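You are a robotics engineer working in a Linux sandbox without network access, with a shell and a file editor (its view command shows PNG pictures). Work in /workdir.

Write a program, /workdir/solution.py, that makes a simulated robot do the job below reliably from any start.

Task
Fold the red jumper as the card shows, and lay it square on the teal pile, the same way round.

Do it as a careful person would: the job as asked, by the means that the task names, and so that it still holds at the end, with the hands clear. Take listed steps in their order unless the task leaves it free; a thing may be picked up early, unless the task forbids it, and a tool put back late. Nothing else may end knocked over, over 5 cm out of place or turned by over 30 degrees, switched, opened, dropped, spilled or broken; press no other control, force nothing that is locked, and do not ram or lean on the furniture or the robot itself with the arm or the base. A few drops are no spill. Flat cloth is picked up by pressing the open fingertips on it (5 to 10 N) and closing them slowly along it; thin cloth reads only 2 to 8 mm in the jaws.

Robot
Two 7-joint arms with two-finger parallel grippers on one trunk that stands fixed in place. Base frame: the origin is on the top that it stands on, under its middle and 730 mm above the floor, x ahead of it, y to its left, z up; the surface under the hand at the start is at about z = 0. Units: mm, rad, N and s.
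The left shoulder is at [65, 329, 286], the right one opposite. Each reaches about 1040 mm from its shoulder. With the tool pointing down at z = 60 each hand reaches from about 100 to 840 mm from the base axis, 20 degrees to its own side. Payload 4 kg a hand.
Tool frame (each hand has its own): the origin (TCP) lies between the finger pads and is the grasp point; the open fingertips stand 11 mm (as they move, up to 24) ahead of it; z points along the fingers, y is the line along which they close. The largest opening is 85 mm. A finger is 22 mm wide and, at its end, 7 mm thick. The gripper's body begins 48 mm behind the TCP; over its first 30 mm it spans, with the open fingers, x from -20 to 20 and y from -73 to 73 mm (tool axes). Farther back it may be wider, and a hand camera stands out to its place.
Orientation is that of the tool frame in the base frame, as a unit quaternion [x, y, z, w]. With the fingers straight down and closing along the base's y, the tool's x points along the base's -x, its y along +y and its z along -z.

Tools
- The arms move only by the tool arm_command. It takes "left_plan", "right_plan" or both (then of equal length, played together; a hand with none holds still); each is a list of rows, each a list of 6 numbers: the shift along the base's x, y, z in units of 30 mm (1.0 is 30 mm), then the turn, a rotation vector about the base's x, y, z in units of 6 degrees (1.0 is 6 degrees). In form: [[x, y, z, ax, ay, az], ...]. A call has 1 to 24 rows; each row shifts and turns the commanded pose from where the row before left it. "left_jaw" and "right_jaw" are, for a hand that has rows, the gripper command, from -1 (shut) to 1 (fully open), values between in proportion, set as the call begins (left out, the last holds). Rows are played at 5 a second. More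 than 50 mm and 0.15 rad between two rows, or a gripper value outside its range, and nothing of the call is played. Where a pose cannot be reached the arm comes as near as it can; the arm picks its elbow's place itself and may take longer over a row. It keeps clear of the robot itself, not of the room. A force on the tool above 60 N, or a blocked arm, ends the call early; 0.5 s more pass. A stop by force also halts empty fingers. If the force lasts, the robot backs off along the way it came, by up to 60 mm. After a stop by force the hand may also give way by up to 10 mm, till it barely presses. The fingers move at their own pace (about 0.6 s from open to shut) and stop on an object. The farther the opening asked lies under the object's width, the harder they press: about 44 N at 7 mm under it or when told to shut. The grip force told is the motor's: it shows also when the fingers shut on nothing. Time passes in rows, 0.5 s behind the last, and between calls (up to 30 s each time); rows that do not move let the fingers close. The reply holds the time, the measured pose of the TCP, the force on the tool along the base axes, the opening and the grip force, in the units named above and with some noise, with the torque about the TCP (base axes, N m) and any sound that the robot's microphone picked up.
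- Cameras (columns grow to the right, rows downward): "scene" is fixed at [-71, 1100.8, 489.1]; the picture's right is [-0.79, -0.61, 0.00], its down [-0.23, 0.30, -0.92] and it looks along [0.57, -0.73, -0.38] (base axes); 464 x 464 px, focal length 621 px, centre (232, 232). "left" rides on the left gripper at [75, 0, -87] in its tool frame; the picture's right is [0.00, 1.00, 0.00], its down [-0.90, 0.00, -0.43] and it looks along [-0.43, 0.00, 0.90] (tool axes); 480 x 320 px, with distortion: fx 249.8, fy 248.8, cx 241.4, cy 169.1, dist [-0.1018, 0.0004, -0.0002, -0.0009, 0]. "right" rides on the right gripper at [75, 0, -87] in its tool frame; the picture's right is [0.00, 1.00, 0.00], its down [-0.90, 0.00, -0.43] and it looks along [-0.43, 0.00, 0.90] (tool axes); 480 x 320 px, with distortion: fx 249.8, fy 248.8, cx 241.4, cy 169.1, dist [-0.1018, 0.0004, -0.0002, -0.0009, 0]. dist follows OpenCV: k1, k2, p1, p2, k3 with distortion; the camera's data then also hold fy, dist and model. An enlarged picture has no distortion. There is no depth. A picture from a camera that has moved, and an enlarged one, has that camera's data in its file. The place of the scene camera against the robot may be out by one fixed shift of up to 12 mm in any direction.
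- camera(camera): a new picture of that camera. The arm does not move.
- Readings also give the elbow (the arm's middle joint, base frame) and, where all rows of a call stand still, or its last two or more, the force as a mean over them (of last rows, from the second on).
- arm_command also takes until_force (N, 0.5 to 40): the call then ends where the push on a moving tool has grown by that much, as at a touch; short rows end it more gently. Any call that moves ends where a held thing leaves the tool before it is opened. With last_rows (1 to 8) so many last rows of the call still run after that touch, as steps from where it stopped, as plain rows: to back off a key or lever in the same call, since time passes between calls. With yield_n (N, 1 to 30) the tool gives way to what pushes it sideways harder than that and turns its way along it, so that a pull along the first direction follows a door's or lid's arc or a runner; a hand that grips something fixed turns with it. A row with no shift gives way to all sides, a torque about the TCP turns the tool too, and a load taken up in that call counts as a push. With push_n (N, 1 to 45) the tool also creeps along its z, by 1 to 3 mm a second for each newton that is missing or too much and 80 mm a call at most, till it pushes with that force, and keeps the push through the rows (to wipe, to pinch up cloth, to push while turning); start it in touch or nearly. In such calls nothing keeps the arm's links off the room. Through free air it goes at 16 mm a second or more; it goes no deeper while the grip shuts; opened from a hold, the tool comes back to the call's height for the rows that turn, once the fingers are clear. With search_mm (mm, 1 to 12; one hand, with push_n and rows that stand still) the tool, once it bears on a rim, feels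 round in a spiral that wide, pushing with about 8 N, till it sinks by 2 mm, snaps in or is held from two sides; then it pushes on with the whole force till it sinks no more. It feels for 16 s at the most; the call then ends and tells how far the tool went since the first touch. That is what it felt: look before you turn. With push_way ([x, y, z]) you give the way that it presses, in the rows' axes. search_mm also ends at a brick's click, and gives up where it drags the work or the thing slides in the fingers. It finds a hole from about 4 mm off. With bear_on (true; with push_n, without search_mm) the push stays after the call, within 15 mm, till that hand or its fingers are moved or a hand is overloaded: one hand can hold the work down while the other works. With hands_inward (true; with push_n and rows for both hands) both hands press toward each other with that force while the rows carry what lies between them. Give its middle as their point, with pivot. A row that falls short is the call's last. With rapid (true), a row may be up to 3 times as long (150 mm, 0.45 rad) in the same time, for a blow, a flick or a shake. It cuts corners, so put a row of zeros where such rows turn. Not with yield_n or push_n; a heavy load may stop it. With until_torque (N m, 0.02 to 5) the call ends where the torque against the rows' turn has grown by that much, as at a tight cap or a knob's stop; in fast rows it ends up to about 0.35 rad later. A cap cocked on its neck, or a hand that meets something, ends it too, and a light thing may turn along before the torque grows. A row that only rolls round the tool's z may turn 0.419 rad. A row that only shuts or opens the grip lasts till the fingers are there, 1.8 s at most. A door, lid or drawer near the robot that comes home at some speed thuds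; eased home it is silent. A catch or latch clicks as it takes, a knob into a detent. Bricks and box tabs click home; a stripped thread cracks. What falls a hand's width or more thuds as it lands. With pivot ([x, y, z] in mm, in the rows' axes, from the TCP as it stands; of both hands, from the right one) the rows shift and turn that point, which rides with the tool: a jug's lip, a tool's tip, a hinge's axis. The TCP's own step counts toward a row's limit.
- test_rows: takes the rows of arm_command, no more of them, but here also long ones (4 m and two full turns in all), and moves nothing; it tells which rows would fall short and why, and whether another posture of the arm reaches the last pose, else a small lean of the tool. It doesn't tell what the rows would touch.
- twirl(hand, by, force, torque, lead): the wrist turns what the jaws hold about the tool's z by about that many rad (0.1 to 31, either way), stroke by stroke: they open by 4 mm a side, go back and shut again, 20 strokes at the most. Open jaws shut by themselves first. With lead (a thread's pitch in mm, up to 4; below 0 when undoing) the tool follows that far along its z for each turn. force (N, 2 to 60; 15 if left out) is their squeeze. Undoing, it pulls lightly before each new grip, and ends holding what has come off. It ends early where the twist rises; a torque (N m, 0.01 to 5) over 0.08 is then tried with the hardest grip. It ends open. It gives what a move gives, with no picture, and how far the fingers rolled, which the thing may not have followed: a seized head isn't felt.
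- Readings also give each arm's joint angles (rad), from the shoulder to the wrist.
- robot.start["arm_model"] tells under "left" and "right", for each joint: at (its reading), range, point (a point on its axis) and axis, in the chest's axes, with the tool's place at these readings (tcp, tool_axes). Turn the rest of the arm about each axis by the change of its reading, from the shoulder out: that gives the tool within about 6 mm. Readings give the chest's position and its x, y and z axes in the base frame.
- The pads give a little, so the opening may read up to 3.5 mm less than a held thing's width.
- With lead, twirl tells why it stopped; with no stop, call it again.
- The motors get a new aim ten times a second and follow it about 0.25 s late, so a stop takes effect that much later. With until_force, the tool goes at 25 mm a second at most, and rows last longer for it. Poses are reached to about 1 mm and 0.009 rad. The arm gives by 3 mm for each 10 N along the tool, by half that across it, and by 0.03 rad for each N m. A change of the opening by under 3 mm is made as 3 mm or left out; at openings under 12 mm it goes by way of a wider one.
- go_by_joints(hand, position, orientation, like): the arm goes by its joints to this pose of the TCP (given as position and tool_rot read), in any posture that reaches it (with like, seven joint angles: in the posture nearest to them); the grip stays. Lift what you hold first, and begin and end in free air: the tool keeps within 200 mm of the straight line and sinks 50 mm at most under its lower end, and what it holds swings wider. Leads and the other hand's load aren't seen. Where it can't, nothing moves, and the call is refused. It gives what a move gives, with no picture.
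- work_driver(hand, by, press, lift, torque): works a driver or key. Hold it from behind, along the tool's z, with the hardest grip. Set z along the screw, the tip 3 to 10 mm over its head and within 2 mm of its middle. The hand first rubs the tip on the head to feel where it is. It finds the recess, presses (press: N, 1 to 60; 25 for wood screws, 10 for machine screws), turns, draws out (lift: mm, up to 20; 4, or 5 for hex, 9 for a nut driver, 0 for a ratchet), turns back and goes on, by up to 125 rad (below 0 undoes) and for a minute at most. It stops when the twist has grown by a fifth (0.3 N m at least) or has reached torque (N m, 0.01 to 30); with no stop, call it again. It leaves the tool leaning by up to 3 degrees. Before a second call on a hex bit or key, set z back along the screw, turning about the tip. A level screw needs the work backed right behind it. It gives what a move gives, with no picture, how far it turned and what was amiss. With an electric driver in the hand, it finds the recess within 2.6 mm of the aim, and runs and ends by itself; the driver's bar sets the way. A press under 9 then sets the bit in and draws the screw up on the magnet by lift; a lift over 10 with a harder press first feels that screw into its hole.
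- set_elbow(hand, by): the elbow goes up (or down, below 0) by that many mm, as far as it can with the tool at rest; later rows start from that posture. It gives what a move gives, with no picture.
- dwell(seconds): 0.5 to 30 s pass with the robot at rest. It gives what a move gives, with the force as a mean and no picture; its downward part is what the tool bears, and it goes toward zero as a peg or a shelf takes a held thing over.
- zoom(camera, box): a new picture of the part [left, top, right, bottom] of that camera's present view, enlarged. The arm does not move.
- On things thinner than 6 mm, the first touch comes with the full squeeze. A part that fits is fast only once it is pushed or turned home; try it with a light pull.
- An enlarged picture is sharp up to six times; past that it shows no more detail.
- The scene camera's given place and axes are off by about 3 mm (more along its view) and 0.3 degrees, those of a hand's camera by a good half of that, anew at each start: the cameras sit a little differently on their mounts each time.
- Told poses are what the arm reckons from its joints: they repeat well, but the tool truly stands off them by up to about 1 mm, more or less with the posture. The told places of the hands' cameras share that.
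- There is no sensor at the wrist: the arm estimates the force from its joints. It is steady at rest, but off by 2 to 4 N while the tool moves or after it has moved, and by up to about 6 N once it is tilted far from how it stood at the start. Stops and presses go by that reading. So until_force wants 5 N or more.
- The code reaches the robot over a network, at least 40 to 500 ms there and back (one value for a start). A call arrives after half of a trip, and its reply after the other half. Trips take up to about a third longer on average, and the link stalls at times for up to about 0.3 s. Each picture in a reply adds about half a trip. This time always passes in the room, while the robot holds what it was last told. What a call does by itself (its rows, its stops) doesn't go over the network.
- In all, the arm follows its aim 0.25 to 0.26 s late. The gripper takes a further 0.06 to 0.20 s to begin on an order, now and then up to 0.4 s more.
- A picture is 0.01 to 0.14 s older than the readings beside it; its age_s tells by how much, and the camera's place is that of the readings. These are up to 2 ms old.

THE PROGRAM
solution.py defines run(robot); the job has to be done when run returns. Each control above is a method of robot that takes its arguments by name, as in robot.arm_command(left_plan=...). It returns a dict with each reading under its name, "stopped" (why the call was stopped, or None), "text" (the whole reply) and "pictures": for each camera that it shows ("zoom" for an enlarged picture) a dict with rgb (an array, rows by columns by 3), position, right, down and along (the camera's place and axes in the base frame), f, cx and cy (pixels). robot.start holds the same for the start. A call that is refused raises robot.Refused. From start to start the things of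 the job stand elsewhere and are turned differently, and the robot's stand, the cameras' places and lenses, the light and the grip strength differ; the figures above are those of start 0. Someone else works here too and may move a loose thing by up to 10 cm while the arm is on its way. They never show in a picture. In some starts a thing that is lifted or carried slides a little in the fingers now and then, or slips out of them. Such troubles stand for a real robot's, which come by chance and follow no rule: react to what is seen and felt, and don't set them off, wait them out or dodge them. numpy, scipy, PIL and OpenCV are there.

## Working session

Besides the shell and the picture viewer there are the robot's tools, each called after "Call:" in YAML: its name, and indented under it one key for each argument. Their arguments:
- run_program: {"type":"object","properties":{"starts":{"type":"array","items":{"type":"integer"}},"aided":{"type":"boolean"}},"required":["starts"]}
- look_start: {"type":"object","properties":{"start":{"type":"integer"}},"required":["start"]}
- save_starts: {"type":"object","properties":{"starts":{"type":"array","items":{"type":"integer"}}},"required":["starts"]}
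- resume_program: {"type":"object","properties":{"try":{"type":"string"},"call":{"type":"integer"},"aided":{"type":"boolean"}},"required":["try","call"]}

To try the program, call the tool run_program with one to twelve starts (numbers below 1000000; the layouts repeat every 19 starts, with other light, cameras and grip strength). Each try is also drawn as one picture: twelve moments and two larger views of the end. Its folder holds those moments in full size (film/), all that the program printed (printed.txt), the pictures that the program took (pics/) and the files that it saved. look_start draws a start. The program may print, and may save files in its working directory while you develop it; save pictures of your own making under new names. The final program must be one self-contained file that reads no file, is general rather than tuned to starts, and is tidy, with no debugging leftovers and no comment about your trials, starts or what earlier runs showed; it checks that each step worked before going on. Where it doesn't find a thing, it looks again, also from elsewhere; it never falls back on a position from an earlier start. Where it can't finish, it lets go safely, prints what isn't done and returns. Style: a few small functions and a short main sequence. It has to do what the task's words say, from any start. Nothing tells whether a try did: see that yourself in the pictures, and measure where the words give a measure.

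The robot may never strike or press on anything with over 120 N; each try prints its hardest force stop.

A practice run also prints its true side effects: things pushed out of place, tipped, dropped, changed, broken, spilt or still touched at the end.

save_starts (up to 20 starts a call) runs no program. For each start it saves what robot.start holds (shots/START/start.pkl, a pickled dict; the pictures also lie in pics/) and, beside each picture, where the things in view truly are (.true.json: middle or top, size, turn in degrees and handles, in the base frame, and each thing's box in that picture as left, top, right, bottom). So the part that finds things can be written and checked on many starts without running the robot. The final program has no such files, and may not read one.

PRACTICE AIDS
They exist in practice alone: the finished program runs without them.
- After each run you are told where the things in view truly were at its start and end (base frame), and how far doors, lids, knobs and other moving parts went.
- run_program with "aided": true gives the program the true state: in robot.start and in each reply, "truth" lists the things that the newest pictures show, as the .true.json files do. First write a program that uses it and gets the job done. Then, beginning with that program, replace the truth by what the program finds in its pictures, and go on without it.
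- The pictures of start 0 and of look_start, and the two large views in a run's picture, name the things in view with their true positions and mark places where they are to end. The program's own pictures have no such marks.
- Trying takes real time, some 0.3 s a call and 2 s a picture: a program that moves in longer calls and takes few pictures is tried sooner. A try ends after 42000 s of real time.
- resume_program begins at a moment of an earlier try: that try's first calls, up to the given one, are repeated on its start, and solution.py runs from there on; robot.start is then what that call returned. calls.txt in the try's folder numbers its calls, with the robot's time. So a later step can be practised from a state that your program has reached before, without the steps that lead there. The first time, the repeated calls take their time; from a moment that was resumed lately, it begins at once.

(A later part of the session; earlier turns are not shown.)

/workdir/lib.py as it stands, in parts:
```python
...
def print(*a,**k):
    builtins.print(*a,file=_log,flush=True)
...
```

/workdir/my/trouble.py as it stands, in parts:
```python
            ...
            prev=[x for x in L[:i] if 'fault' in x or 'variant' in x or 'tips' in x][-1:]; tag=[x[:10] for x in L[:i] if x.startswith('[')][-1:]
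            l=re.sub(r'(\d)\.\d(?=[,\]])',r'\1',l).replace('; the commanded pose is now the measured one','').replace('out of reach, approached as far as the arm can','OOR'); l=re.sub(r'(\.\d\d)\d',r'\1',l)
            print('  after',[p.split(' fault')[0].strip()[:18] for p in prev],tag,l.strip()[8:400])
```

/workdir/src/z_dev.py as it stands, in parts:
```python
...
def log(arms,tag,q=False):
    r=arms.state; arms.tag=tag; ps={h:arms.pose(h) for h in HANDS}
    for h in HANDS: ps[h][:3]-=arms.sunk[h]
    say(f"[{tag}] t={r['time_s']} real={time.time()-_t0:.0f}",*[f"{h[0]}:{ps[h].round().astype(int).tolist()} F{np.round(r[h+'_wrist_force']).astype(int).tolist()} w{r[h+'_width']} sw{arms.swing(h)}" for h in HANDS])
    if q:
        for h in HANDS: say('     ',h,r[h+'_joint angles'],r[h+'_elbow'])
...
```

```bash
cd /workdir && cat > my/spreads.py <<'E'
import sys,glob,re
W={0:693,1:745,2:689,3:740,4:546,5:692,6:749,7:594,8:748,9:745,10:645,11:742,12:690,13:741,14:696,15:741,16:739,17:745,18:698}
for pre in sys.argv[1:]:
  for run in sorted(glob.glob(f'runs/{pre}_start*')):
    t=open(run+'/log.txt').read(); s=int(run.split('start')[-1]); L=s%19
    d=re.search(r'\[drawn\].*? l:\[(-?\d+), (-?\d+).*? w(\S+) .*r:\[(-?\d+), (-?\d+).*? w(\S+) ',t); up=re.findall(r'\[up (\S+) (\S+)\]',t.split('[drawn]')[0])
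    h=re.search(r'hem \[ *(\S+) +(\S+) *\] \[ *(\S+) +(\S+) *\] (\S+)',t); f=re.search(r'frame \[ *(\S+) +(\S+) *\] (\S+) (.*)',t); n=re.findall(r'neck=\[(-?\d+), (-?\d+)',t)
    if not(d and h and f): print(s,L,'-'); continue
    print(f"{s} L{L:<2} end {d[1]} hands {d[2]:>4} {d[5]:>4} w {d[3]} {d[6]} T {' '.join(u[1] for u in up):16} neck-end {int(n[1][0])-int(d[1])} dy {int(n[1][1])-(int(d[2])+int(d[5]))//2} hem {float(h[1]):.0f} {float(h[3]):.0f} hemdy {(float(h[2])+float(h[4]))/2-int(n[1][1]):.0f} crease {float(h[5])-int(d[1]):.0f} flipmove {int(n[2][0])-int(n[1][0])} gap {W[L]-float(f[1])-355:.0f} ang {float(f[3]):.0f} {' '.join(f[4].split()[:2])}")
E
python3 my/spreads.py 028 029 030
```

```text
457 L1  end 430 hands  366 -258 w 2.9 3.6 T                  neck-end -175 dy -69 hem 211 221 hemdy 16 crease -33 flipmove 10 gap 121 ang 1 30:111/-110 55:186/-159
458 L2  end 416 hands  210 -414 w 2.3 5.0 T                  neck-end -200 dy -35 hem 189 161 hemdy -1 crease -83 flipmove 19 gap 128 ang -2 30:22/-43 55:87/-103
459 L3  end 430 hands  310 -314 w 3.1 3.9 T                  neck-end -195 dy -7 hem 209 205 hemdy 6 crease -47 flipmove 8 gap 140 ang 2 30:111/-109 55:172/-177
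462 L6  end 429 hands  143 -481 w 3.1 3.1 T                  neck-end -134 dy -40 hem 259 243 hemdy 16 crease -0 flipmove 0 gap 100 ang 1 30:91/-121 55:158/-171
463 7 -
464 L8  end 430 hands  314 -310 w 2.3 4.9 T                  neck-end -179 dy -59 hem 209 213 hemdy 6 crease -39 flipmove 1 gap 138 ang 1 30:99/-112 55:174/-161
465 9 -
466 10 -
469 L13 end 430 hands  382 -242 w 3.6 4.1 T                  neck-end -143 dy -35 hem 249 249 hemdy 16 crease -5 flipmove 0 gap 101 ang 2 30:103/-101 55:167/-155
476 L1  end 429 hands  366 -258 w 2.9 3.1 T                  neck-end -135 dy -63 hem 257 237 hemdy 31 crease 6 flipmove 17 gap 76 ang 2 30:101/-115 55:163/-163
484 9 -
492 L17 end 430 hands  337 -287 w 2.6 4.3 T                  neck-end -145 dy -52 hem 251 241 hemdy 21 crease -5 flipmove 8 gap 96 ang 3 30:115/-115 55:180/-163
495 L1  end 430 hands  371 -253 w 2.8 4.5 T 3.1              neck-end -147 dy -47 hem 249 233 hemdy 18 crease -9 flipmove 3 gap 106 ang 2 30:97/-122 55:166/-168
496 L2  end 412 hands  211 -429 w 3.6 4.0 T 1.5 3.1          neck-end -172 dy -16 hem 217 209 hemdy 7 crease -23 flipmove 8 gap 81 ang 3 30:109/-123 55:172/-186
500 L6  end 430 hands  143 -479 w 4.0 3.2 T 6.6              neck-end -137 dy -63 hem 261 233 hemdy 22 crease -1 flipmove 5 gap 96 ang 3 30:99/-122 55:154/-174
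502 L8  end 430 hands  319 -351 w 3.2 2.8 T 1.2 0.8 0.6 1.7  neck-end -103 dy -141 hem 173 179 hemdy 118 crease -73 flipmove 0 gap 155 ang 2 30:111/-112 55:180/-158
503 L9  end 430 hands  402 -222 w 3.0 4.4 T 4.3              neck-end -144 dy -58 hem 261 239 hemdy 20 crease -1 flipmove 10 gap 92 ang 2 30:97/-120 55:159/-170
504 L10 end 372 hands  370 -254 w 2.8 3.2 T 2.7              neck-end -151 dy -83 hem 173 185 hemdy 20 crease -9 flipmove 7 gap 61 ang 3 30:94/-107 55:168/-151
513 L0  end 420 hands  338 -332 w 1.9 4.2 T 1.8 1.0 2.2 2.5  neck-end -190 dy -28 hem 201 197 hemdy 1 crease -45 flipmove 2 gap 98 ang -0 30:115/-120 55:182/-184
515 L2  end 420 hands  206 -463 w 2.7 4.1 T 1.6 0.4 1.1 1.8  neck-end -181 dy -32 hem 209 205 hemdy 8 crease -35 flipmove 10 gap 79 ang 2 30:111/-121 55:171/-185
518 L5  end 417 hands  215 -409 w 3.2 3.2 T 3.1              neck-end -192 dy -9 hem 195 191 hemdy 8 crease -46 flipmove 7 gap 100 ang 1 30:116/-121 55:179/-174
522 L9  end 430 hands  402 -253 w 3.2 4.0 T 1.4 1.9 3.1      neck-end -167 dy -11 hem 237 233 hemdy 9 crease -19 flipmove 11 gap 112 ang 0 30:115/-112 55:178/-167
524 11 -
527 L14 end 421 hands  370 -284 w 3.6 3.9 T 2.5 2.4 2.8      neck-end -165 dy -10 hem 227 221 hemdy 9 crease -20 flipmove 4 gap 78 ang 1 30:122/-118 55:185/-179
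533 L1  end 429 hands  366 -288 w 3.2 3.2 T 1.7 2.6 4.0      neck-end -156 dy -17 hem 249 245 hemdy 16 crease -8 flipmove 11 gap 98 ang 3 30:113/-118 55:178/-185
537 L5  end 416 hands  222 -402 w 2.5 4.0 T 2.6              neck-end -190 dy -11 hem 199 193 hemdy 5 crease -43 flipmove 8 gap 100 ang 1 30:105/-129 55:172/-183
539 L7  end 320 hands  337 -317 w 2.9 4.3 T 1.6 2.2 4.0      neck-end -134 dy -57 hem 153 157 hemdy 14 crease -5 flipmove 25 gap 49 ang 2 30:50/-73 55:98/-115
541 L9  end 429 hands  402 -237 w 2.3 3.7 T 2.1 3.2          neck-end -160 dy -18 hem 245 239 hemdy 13 crease -10 flipmove 12 gap 107 ang 1 30:103/-104 55:176/-159
543 11 -
546 L14 end 420 hands  370 -254 w 3.2 3.2 T 6.2              neck-end -129 dy -90 hem 259 225 hemdy 36 crease 13 flipmove 8 gap 42 ang 4 30:95/-107 55:133/-162
552 L1  end 429 hands  371 -269 w 3.1 3.1 T 1.2 2.7          neck-end -167 dy -15 hem 235 233 hemdy 13 crease -20 flipmove 12 gap 112 ang 3 30:116/-109 55:182/-169
558 7 -
561 L10 end 369 hands  366 -257 w 2.9 2.9 T 4.9              neck-end -135 dy -83 hem 207 175 hemdy 30 crease 6 flipmove 4 gap 54 ang 3 30:73/-114 55:118/-161
563 L12 end 416 hands  246 -408 w 2.7 3.9 T 0.2 0.5 2.7      neck-end -150 dy -61 hem 221 219 hemdy 12 crease -15 flipmove -4 gap 72 ang 1 30:94/-118 55:169/-168
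564 L13 end 430 hands  382 -242 w 2.9 3.8 T 3.4              neck-end -153 dy -32 hem 237 231 hemdy 15 crease -17 flipmove 3 gap 110 ang 0 30:107/-110 55:174/-159
568 L17 end 431 hands  337 -287 w 3.1 4.3 T 5.4              neck-end -143 dy -38 hem 257 247 hemdy 17 crease -2 flipmove 5 gap 96 ang -0 30:95/-123 55:179/-167
```

```bash
cd /workdir && grep -v "^\[\(heap\|up\|slack\)" runs/030_start561/log.txt | grep -v "^      \(left\|right\)" | sed 's/real=[0-9]* //; s/the commanded pose is now the measured one//' | awk '/fold_side left fault/{n++} n>=3' | cut -c1-330 | head -30
```

```text
    fold_side left fault 14.0 30:71/-116 55:107/-161 100:190/-268 160:327/-268 220:117/-147 280:95/-137 340:59/-114 ends -3 370
    elbow right 7 -> -12 [ 298. -183.  477.] drift [3.]
    elbow left 11 -> -15 [522. -90. 444.] drift [3.]
    elbow right -8 -> -18 [ 302. -203.  333.] drift [7.]
[down] t=318.3 l:[580, -118, 5, 2, 20, 5] F[-2, 1, 4] w36.0 sw-24 r:[306, -168, 2, 3, 1, 6] F[0, -1, 10] w36.5 sw-10
[shut] t=319.6 l:[579, -99, 6, 2, 19, 6] F[-2, 0, 4] w3.2 sw-24 r:[304, -150, 3, 3, 0, 6] F[-2, -1, 12] w3.2 sw-12
    elbow left -24 -> -33 [470.  52. 314.] drift [23.]
    elbow left -18 -> -30 [470.  64. 298.] drift [18.]
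[laid] t=328.1 l:[578, -69, 11, 7, 19, -24] F[-1, 0, 0] w3.2 sw22 r:[300, -85, 16, 3, 7, -24] F[-2, -1, 2] w2.9 sw-47
    elbow left 22 -> 42 [470.  64. 298.] drift [0.]
    elbow left 43 -> 57 [469.  95. 374.] drift [3.]
   TROUBLE arm_command stopped in row 6 (left hand): the arm was blocked (upper arm on something outside);  [] [([406.1, 127.8, 191.6], [-0.318, 0.84, -1.475, 1.829, 0.878, 1.304, -1.384], [349.8, 436.9, 571.1]), ([304.4, -182.9, 172.1], [1.62, 0.323, 1.358, 2.231, -0.414, 0.885, -0.002], [63.9, -189.9, 683.1])]
    elbow left 57 -> 33 [362. 131. 503.] drift [-15.]
   TROUBLE set_elbow stopped (left hand): the arm was blocked (upper arm on something outside);  ['left hand out of reach, approached as far as the arm can: row 1'] [([404.4, 128.1, 184.0], [-0.323, 0.902, -1.513, 1.829, 0.908, 1.339, -1.415], [366.1, 444.0, 552.0]), ([304.4, -182.6, 172.0], [1.621, 0.325, 1.358, 2.231, -0.414, 
   TROUBLE go_by_joints stopped (left hand): the arm was blocked (upper arm on something outside);  [] [([388.7, 134.5, 163.6], [-0.276, 0.888, -1.412, 1.834, 0.848, 1.318, -1.365], [367.9, 428.0, 555.8]), ([304.4, -182.6, 172.0], [1.621, 0.325, 1.358, 2.231, -0.414, 0.885, -0.003], [63.0, -189.9, 683.0])]
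   TROUBLE set_elbow stopped (left hand): the arm was blocked (upper arm on something outside);  ['left hand out of reach, approached as far as the arm can: row 1'] [([388.3, 134.3, 161.9], [-0.276, 0.888, -1.405, 1.836, 0.845, 1.311, -1.36], [367.9, 428.0, 555.8]), ([304.4, -182.6, 172.0], [1.621, 0.325, 1.358, 2.231, -0.414, 0
   TROUBLE arm_command stopped in row 4 (left hand): the arm was blocked (upper arm on something outside);  [] [([374.5, 132.4, 160.2], [-0.286, 0.846, -1.37, 1.869, 0.785, 1.241, -1.545], [355.1, 428.0, 569.0]), ([304.2, -182.7, 174.3], [1.658, 0.351, 1.422, 2.227, -0.445, 0.913, -0.175], [58.0, -179.2, 679.1])]
Traceback (most recent call last):
  File "solution.py", line 953, in run
    fold_jumper(arms)
    ~~~~~~~~~~~^^^^^^
  File "solution.py", line 938, in fold_jumper
    points = repeat(arms, body, points, step, fault, hand)
  File "solution.py", line 801, in repeat
    points = frame.local(look(arms, frame.origin[1]))
                         ~~~~^^^^^^^^^^^^^^^^^^^^^^^
  File "solution.py", line 538, in look
    arms.move({h: way[part] for h, way in ways.items()}, jaw=40)
    ~~~~~~~~~^^^^^^^^^^^^^^^^^^^^^^^^^^^^^^^^^^^^^^^^^^^^^^^^^^^
  File "solution.py", line 303, in move
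```

```bash
cd /workdir && grep -n "" runs/030_start561/calls.txt | awk -F'[ :]+' '1' | sed -n '1,3p' | cut -c1-200; grep -n "3[12][0-9]\.[0-9]" runs/030_start561/calls.txt | cut -c1-220 | sed -n '1,22p'; cat my/drift.py | head -30
```

```text
1:1 0.1 s camera
2:2 1.9 s arm_command
3:3 8.8 s go_by_joints
152:152 311.1 s arm_command
153:153 312.7 s arm_command
154:154 313.9 s set_elbow
155:155 315.3 s arm_command
156:156 317.1 s set_elbow
157:157 318.3 s arm_command
158:158 319.6 s arm_command
159:159 321.2 s set_elbow
160:160 322.7 s arm_command
161:161 326.8 s set_elbow
162:162 328.1 s arm_command
import sys,pickle; sys.path.insert(0,'/workdir')
import numpy as np, core as S
from scipy.spatial.transform import Rotation as R
model,rec=pickle.load(open('/workdir/runs/026_start25/rec.pkl','rb'))
rec=[r for r in rec if 'left_position' in r[2]]
def links(hand,wrist,turn,swing):
    elbow=S.elbow_at(hand,wrist,swing); upper=elbow-S.shoulder(hand)
    ahead=np.sign(upper[:2]@(wrist-S.shoulder(hand))[:2])
    j1,j2=np.radians(S.bearing(ahead*upper)),ahead*np.arccos(upper[2]/421)
    link=R.from_euler('ZY',[j1,j2]); fore=link.inv().apply(wrist-elbow)
    j3,j4=np.radians(S.bearing(fore)),np.arccos(fore[2]/np.linalg.norm(fore)); link=link*R.from_euler('ZY',[j3,j4])
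    return np.array([j1,j2,j3,j4,*(link.inv()*turn).as_euler('ZYZ')])
def sw(h,st):
    w=np.array(st[h+'_position'])-R.from_quat(st[h+'_tool_rot']).apply([0,0,310]); return np.argmin(S.length(S.elbow_at(h,w,np.arange(-90,91)[:,None])-st[h+'_elbow']))-90
def predict(h,st,plan,W):
    p=np.array(st[h+'_position']); t=R.from_quat(st[h+'_tool_rot']); s=sw(h,st); q=links(h,p-t.apply([0,0,310]),t,s)
    for r in np.array(plan):
        p=p+30*r[:3]; t=R.from_rotvec(6*r[3:],degrees=True)*t; w=p-t.apply([0,0,310])
        a,b=(S.wrap(links(h,w,t,s+d)-q,np.pi)*W for d in (0,1)); n=b-a; s-=np.clip(n@a/(n@n),-6,6); q=links(h,w,t,s)
    return s
for W in (np.ones(7),np.array([1,1,1,1,.6,.6,.6]),np.array([1,1,1,1,1.4,1.4,1.4])):
    out=[]
    for (_,_,a),(name,kw,b) in zip(rec,rec[1:]):
        if name!='arm_command': continue
        for h in S.HANDS:
            if h+'_plan' in kw and len(kw[h+'_plan'])>1: out.append((sw(h,a),sw(h,b),round(predict(h,a,kw[h+'_plan'],W))))
    o=np.array(out); print(W,'rms drift',np.std(o[:,1]-o[:,0]).round(1),'rms err',np.sqrt(np.mean((o[:,2]-o[:,1])**2)).round(1),'max',abs(o[:,2]-o[:,1]).max())
    if W[4]==1: print(' '.join(f'{a}>{b}({c})' for a,b,c in out))
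```

```bash
cd /workdir && cat > my/necks.py <<'E'
import sys,glob,re,numpy as np
for pre in sys.argv[1:]:
  for run in sorted(glob.glob(f'runs/{pre}_start*')):
    t=open(run+'/log.txt').read(); s=int(run.split('start')[-1]); L=s%19
    if 'RESULT' not in t: continue
    f=re.search(r'frame \[ *(\S+) +(\S+) *\] (\S+)',t); o=np.array([float(f[1]),float(f[2])]); a=np.radians(float(f[3])); v=np.array([-np.sin(a),np.cos(a)])
    pre_t,post=t.split('[lifted]'); n0=np.array(eval(re.findall(r'neck=(\[.*?\])',pre_t)[-1])); w=re.findall(r'fold_hem fault \S+ (.*)',pre_t)[-1]
    P=lambda line:[np.array(eval(x)) for x in re.findall(r'[lr]:(\[.*?\])',line)]
    l,r=P(post.split('\n')[0]); n1=np.array(eval(re.search(r'neck=(\[.*?\])',post)[1])); ws=re.findall(r' w(\S+)',post.split('\n')[0])
    res=re.findall(r'RESULT u (\S+) (\S+) v (\S+) (\S+) .*neck \[ *(\S+) +(\S+) *\]',t)
    print(f"{s} L{L:<2} neck v {(n0[:2]-o)@v:4.0f} | {w:75} | lifted {(n1[:2]-(l+r)[:2]/2)@v:4.0f} z{n1[2]} {ws} | placed {float(res[0][5]):4.0f} mid {(int(res[0][2])+int(res[0][3]))/2:4.0f} | end {float(res[-1][5]):4.0f}")
E
python3 my/necks.py 028 029 030
```

```text
457 L1  neck v   -6 | 30:81/-78 55:88/-82 100:93/-83 160:99/-81 ends -1 187                       | lifted   -2 z250 ['7.2', '6.7'] | placed   -4 mid    6 | end   -1
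459 L3  neck v    0 | 30:86/-85 55:87/-86 100:83/-83 160:87/-85 ends 0 190                        | lifted   12 z249 ['6.6', '6.6'] | placed    6 mid    4 | end   -0
462 L6  neck v   -7 | 30:77/-82 55:91/-89 100:80/-93 160:86/-99 ends -7 185                       | lifted    3 z248 ['6.0', '4.8'] | placed    5 mid   -1 | end    2
464 L8  neck v   -2 | 30:75/-86 55:82/-91 100:76/-110 160:89/-111 ends -4 190                     | lifted   21 z237 ['7.2', '4.6'] | placed   17 mid    6 | end   27
469 L13 neck v    4 | 30:89/-84 55:90/-88 100:83/-76 160:89/-94 ends -1 188                       | lifted    1 z247 ['5.2', '5.6'] | placed    0 mid   -2 | end    7
476 L1  neck v   -4 | 30:77/-83 55:88/-87 100:92/-90 160:87/-90 ends -4 193                       | lifted  -29 z259 ['3.6', '8.8'] | placed  -24 mid    2 | end  -18
492 L17 neck v   -9 | 30:70/-90 55:76/-91 100:82/-91 160:86/-90 ends -4 188                       | lifted   -5 z246 ['5.3', '6.3'] | placed   -4 mid   -6 | end   10
495 L1  neck v   -3 | 30:82/-83 55:95/-88 100:90/-83 160:98/-84 ends -6 186                       | lifted  -21 z257 ['3.6', '7.6'] | placed  -13 mid    4 | end   -9
496 L2  neck v    7 | 30:75/-92 55:81/-91 100:73/-86 160:88/-86 ends -6 188                       | lifted   16 z252 ['6.1', '5.5'] | placed   14 mid   -2 | end   13
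500 L6  neck v    1 | 30:84/-84 55:93/-88 100:93/-92 160:95/-92 ends -6 184                       | lifted   -4 z257 ['4.5', '5.1'] | placed   -6 mid   -0 | end    4
502 L8  neck v   -5 | 30:90/-83 55:94/-87 100:94/-89 160:97/-88 ends -4 186                       | lifted   -7 z257 ['6.4', '6.8'] | placed   -7 mid   -0 | end   -9
503 L9  neck v   -4 | 30:89/-89 55:94/-90 100:94/-88 160:90/-87 ends -4 188                       | lifted  -20 z243 ['3.3', '7.8'] | placed  -10 mid   -6 | end  -14
504 L10 neck v   -4 | 30:77/-86 55:85/-91 100:86/-72 160:94/-88 ends 2 192                        | lifted    0 z242 ['5.6', '6.9'] | placed   -2 mid   -4 | end   -5
513 L0  neck v   -1 | 30:68/-91 55:74/-91 100:81/-88 160:78/-87 ends -6 182                       | lifted   10 z243 ['7.6', '6.8'] | placed    7 mid    6 | end   16
515 L2  neck v   -1 | 30:71/-89 55:76/-92 100:67/-90 160:81/-93 ends 1 194                        | lifted   21 z245 ['7.3', '7.6'] | placed   13 mid    2 | end    7
518 L5  neck v  -11 | 30:67/-85 55:74/-87 100:64/-72 160:75/-81 ends 6 195                        | lifted    4 z246 ['6.4', '4.3'] | placed    4 mid    4 | end    3
522 L9  neck v   -4 | 30:72/-90 55:86/-92 100:87/-88 160:92/-85 ends -0 192                       | lifted  -21 z254 ['2.9', '7.9'] | placed  -21 mid   -8 | end  -21
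527 L14 neck v    6 | 30:73/-83 55:86/-83 100:81/-81 160:91/-80 ends 2 193                        | lifted  -11 z256 ['2.5', '6.7'] | placed  -16 mid  -10 | end   -4
533 L1  neck v    6 | 30:89/-91 55:95/-91 100:93/-87 160:83/-85 ends -2 182                       | lifted    2 z249 ['4.8', '6.8'] | placed    0 mid    7 | end    9
537 L5  neck v   -3 | 30:66/-83 55:81/-85 100:80/-79 160:87/-86 ends -3 176                       | lifted   -8 z250 ['3.2', '6.8'] | placed   -9 mid   -3 | end  -12
541 L9  neck v    4 | 30:73/-73 55:82/-77 100:75/-70 160:91/-83 ends 10 192                       | lifted  -10 z245 ['5.5', '4.8'] | placed    5 mid   -5 | end   13
552 L1  neck v    2 | 30:85/-78 55:86/-79 100:75/-94 160:83/-94 ends -2 183                       | lifted    1 z249 ['5.7', '6.5'] | placed    4 mid   -1 | end   13
563 L12 neck v  -16 | 30:72/-88 55:76/-93 100:77/-92 160:84/-110 ends 5 194                       | lifted   -1 z246 ['4.3', '4.3'] | placed   -5 mid    2 | end    2
564 L13 neck v   -0 | 30:86/-84 55:88/-90 100:79/-93 160:83/-92 ends -1 187                       | lifted   -3 z245 ['4.8', '5.1'] | placed   -6 mid    2 | end   -6
568 L17 neck v  -13 | 30:89/-86 55:95/-89 100:90/-81 160:85/-80 ends -3 182                       | lifted  -27 z253 ['5.5', '5.3'] | placed  -21 mid   -5 | end  -25
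```

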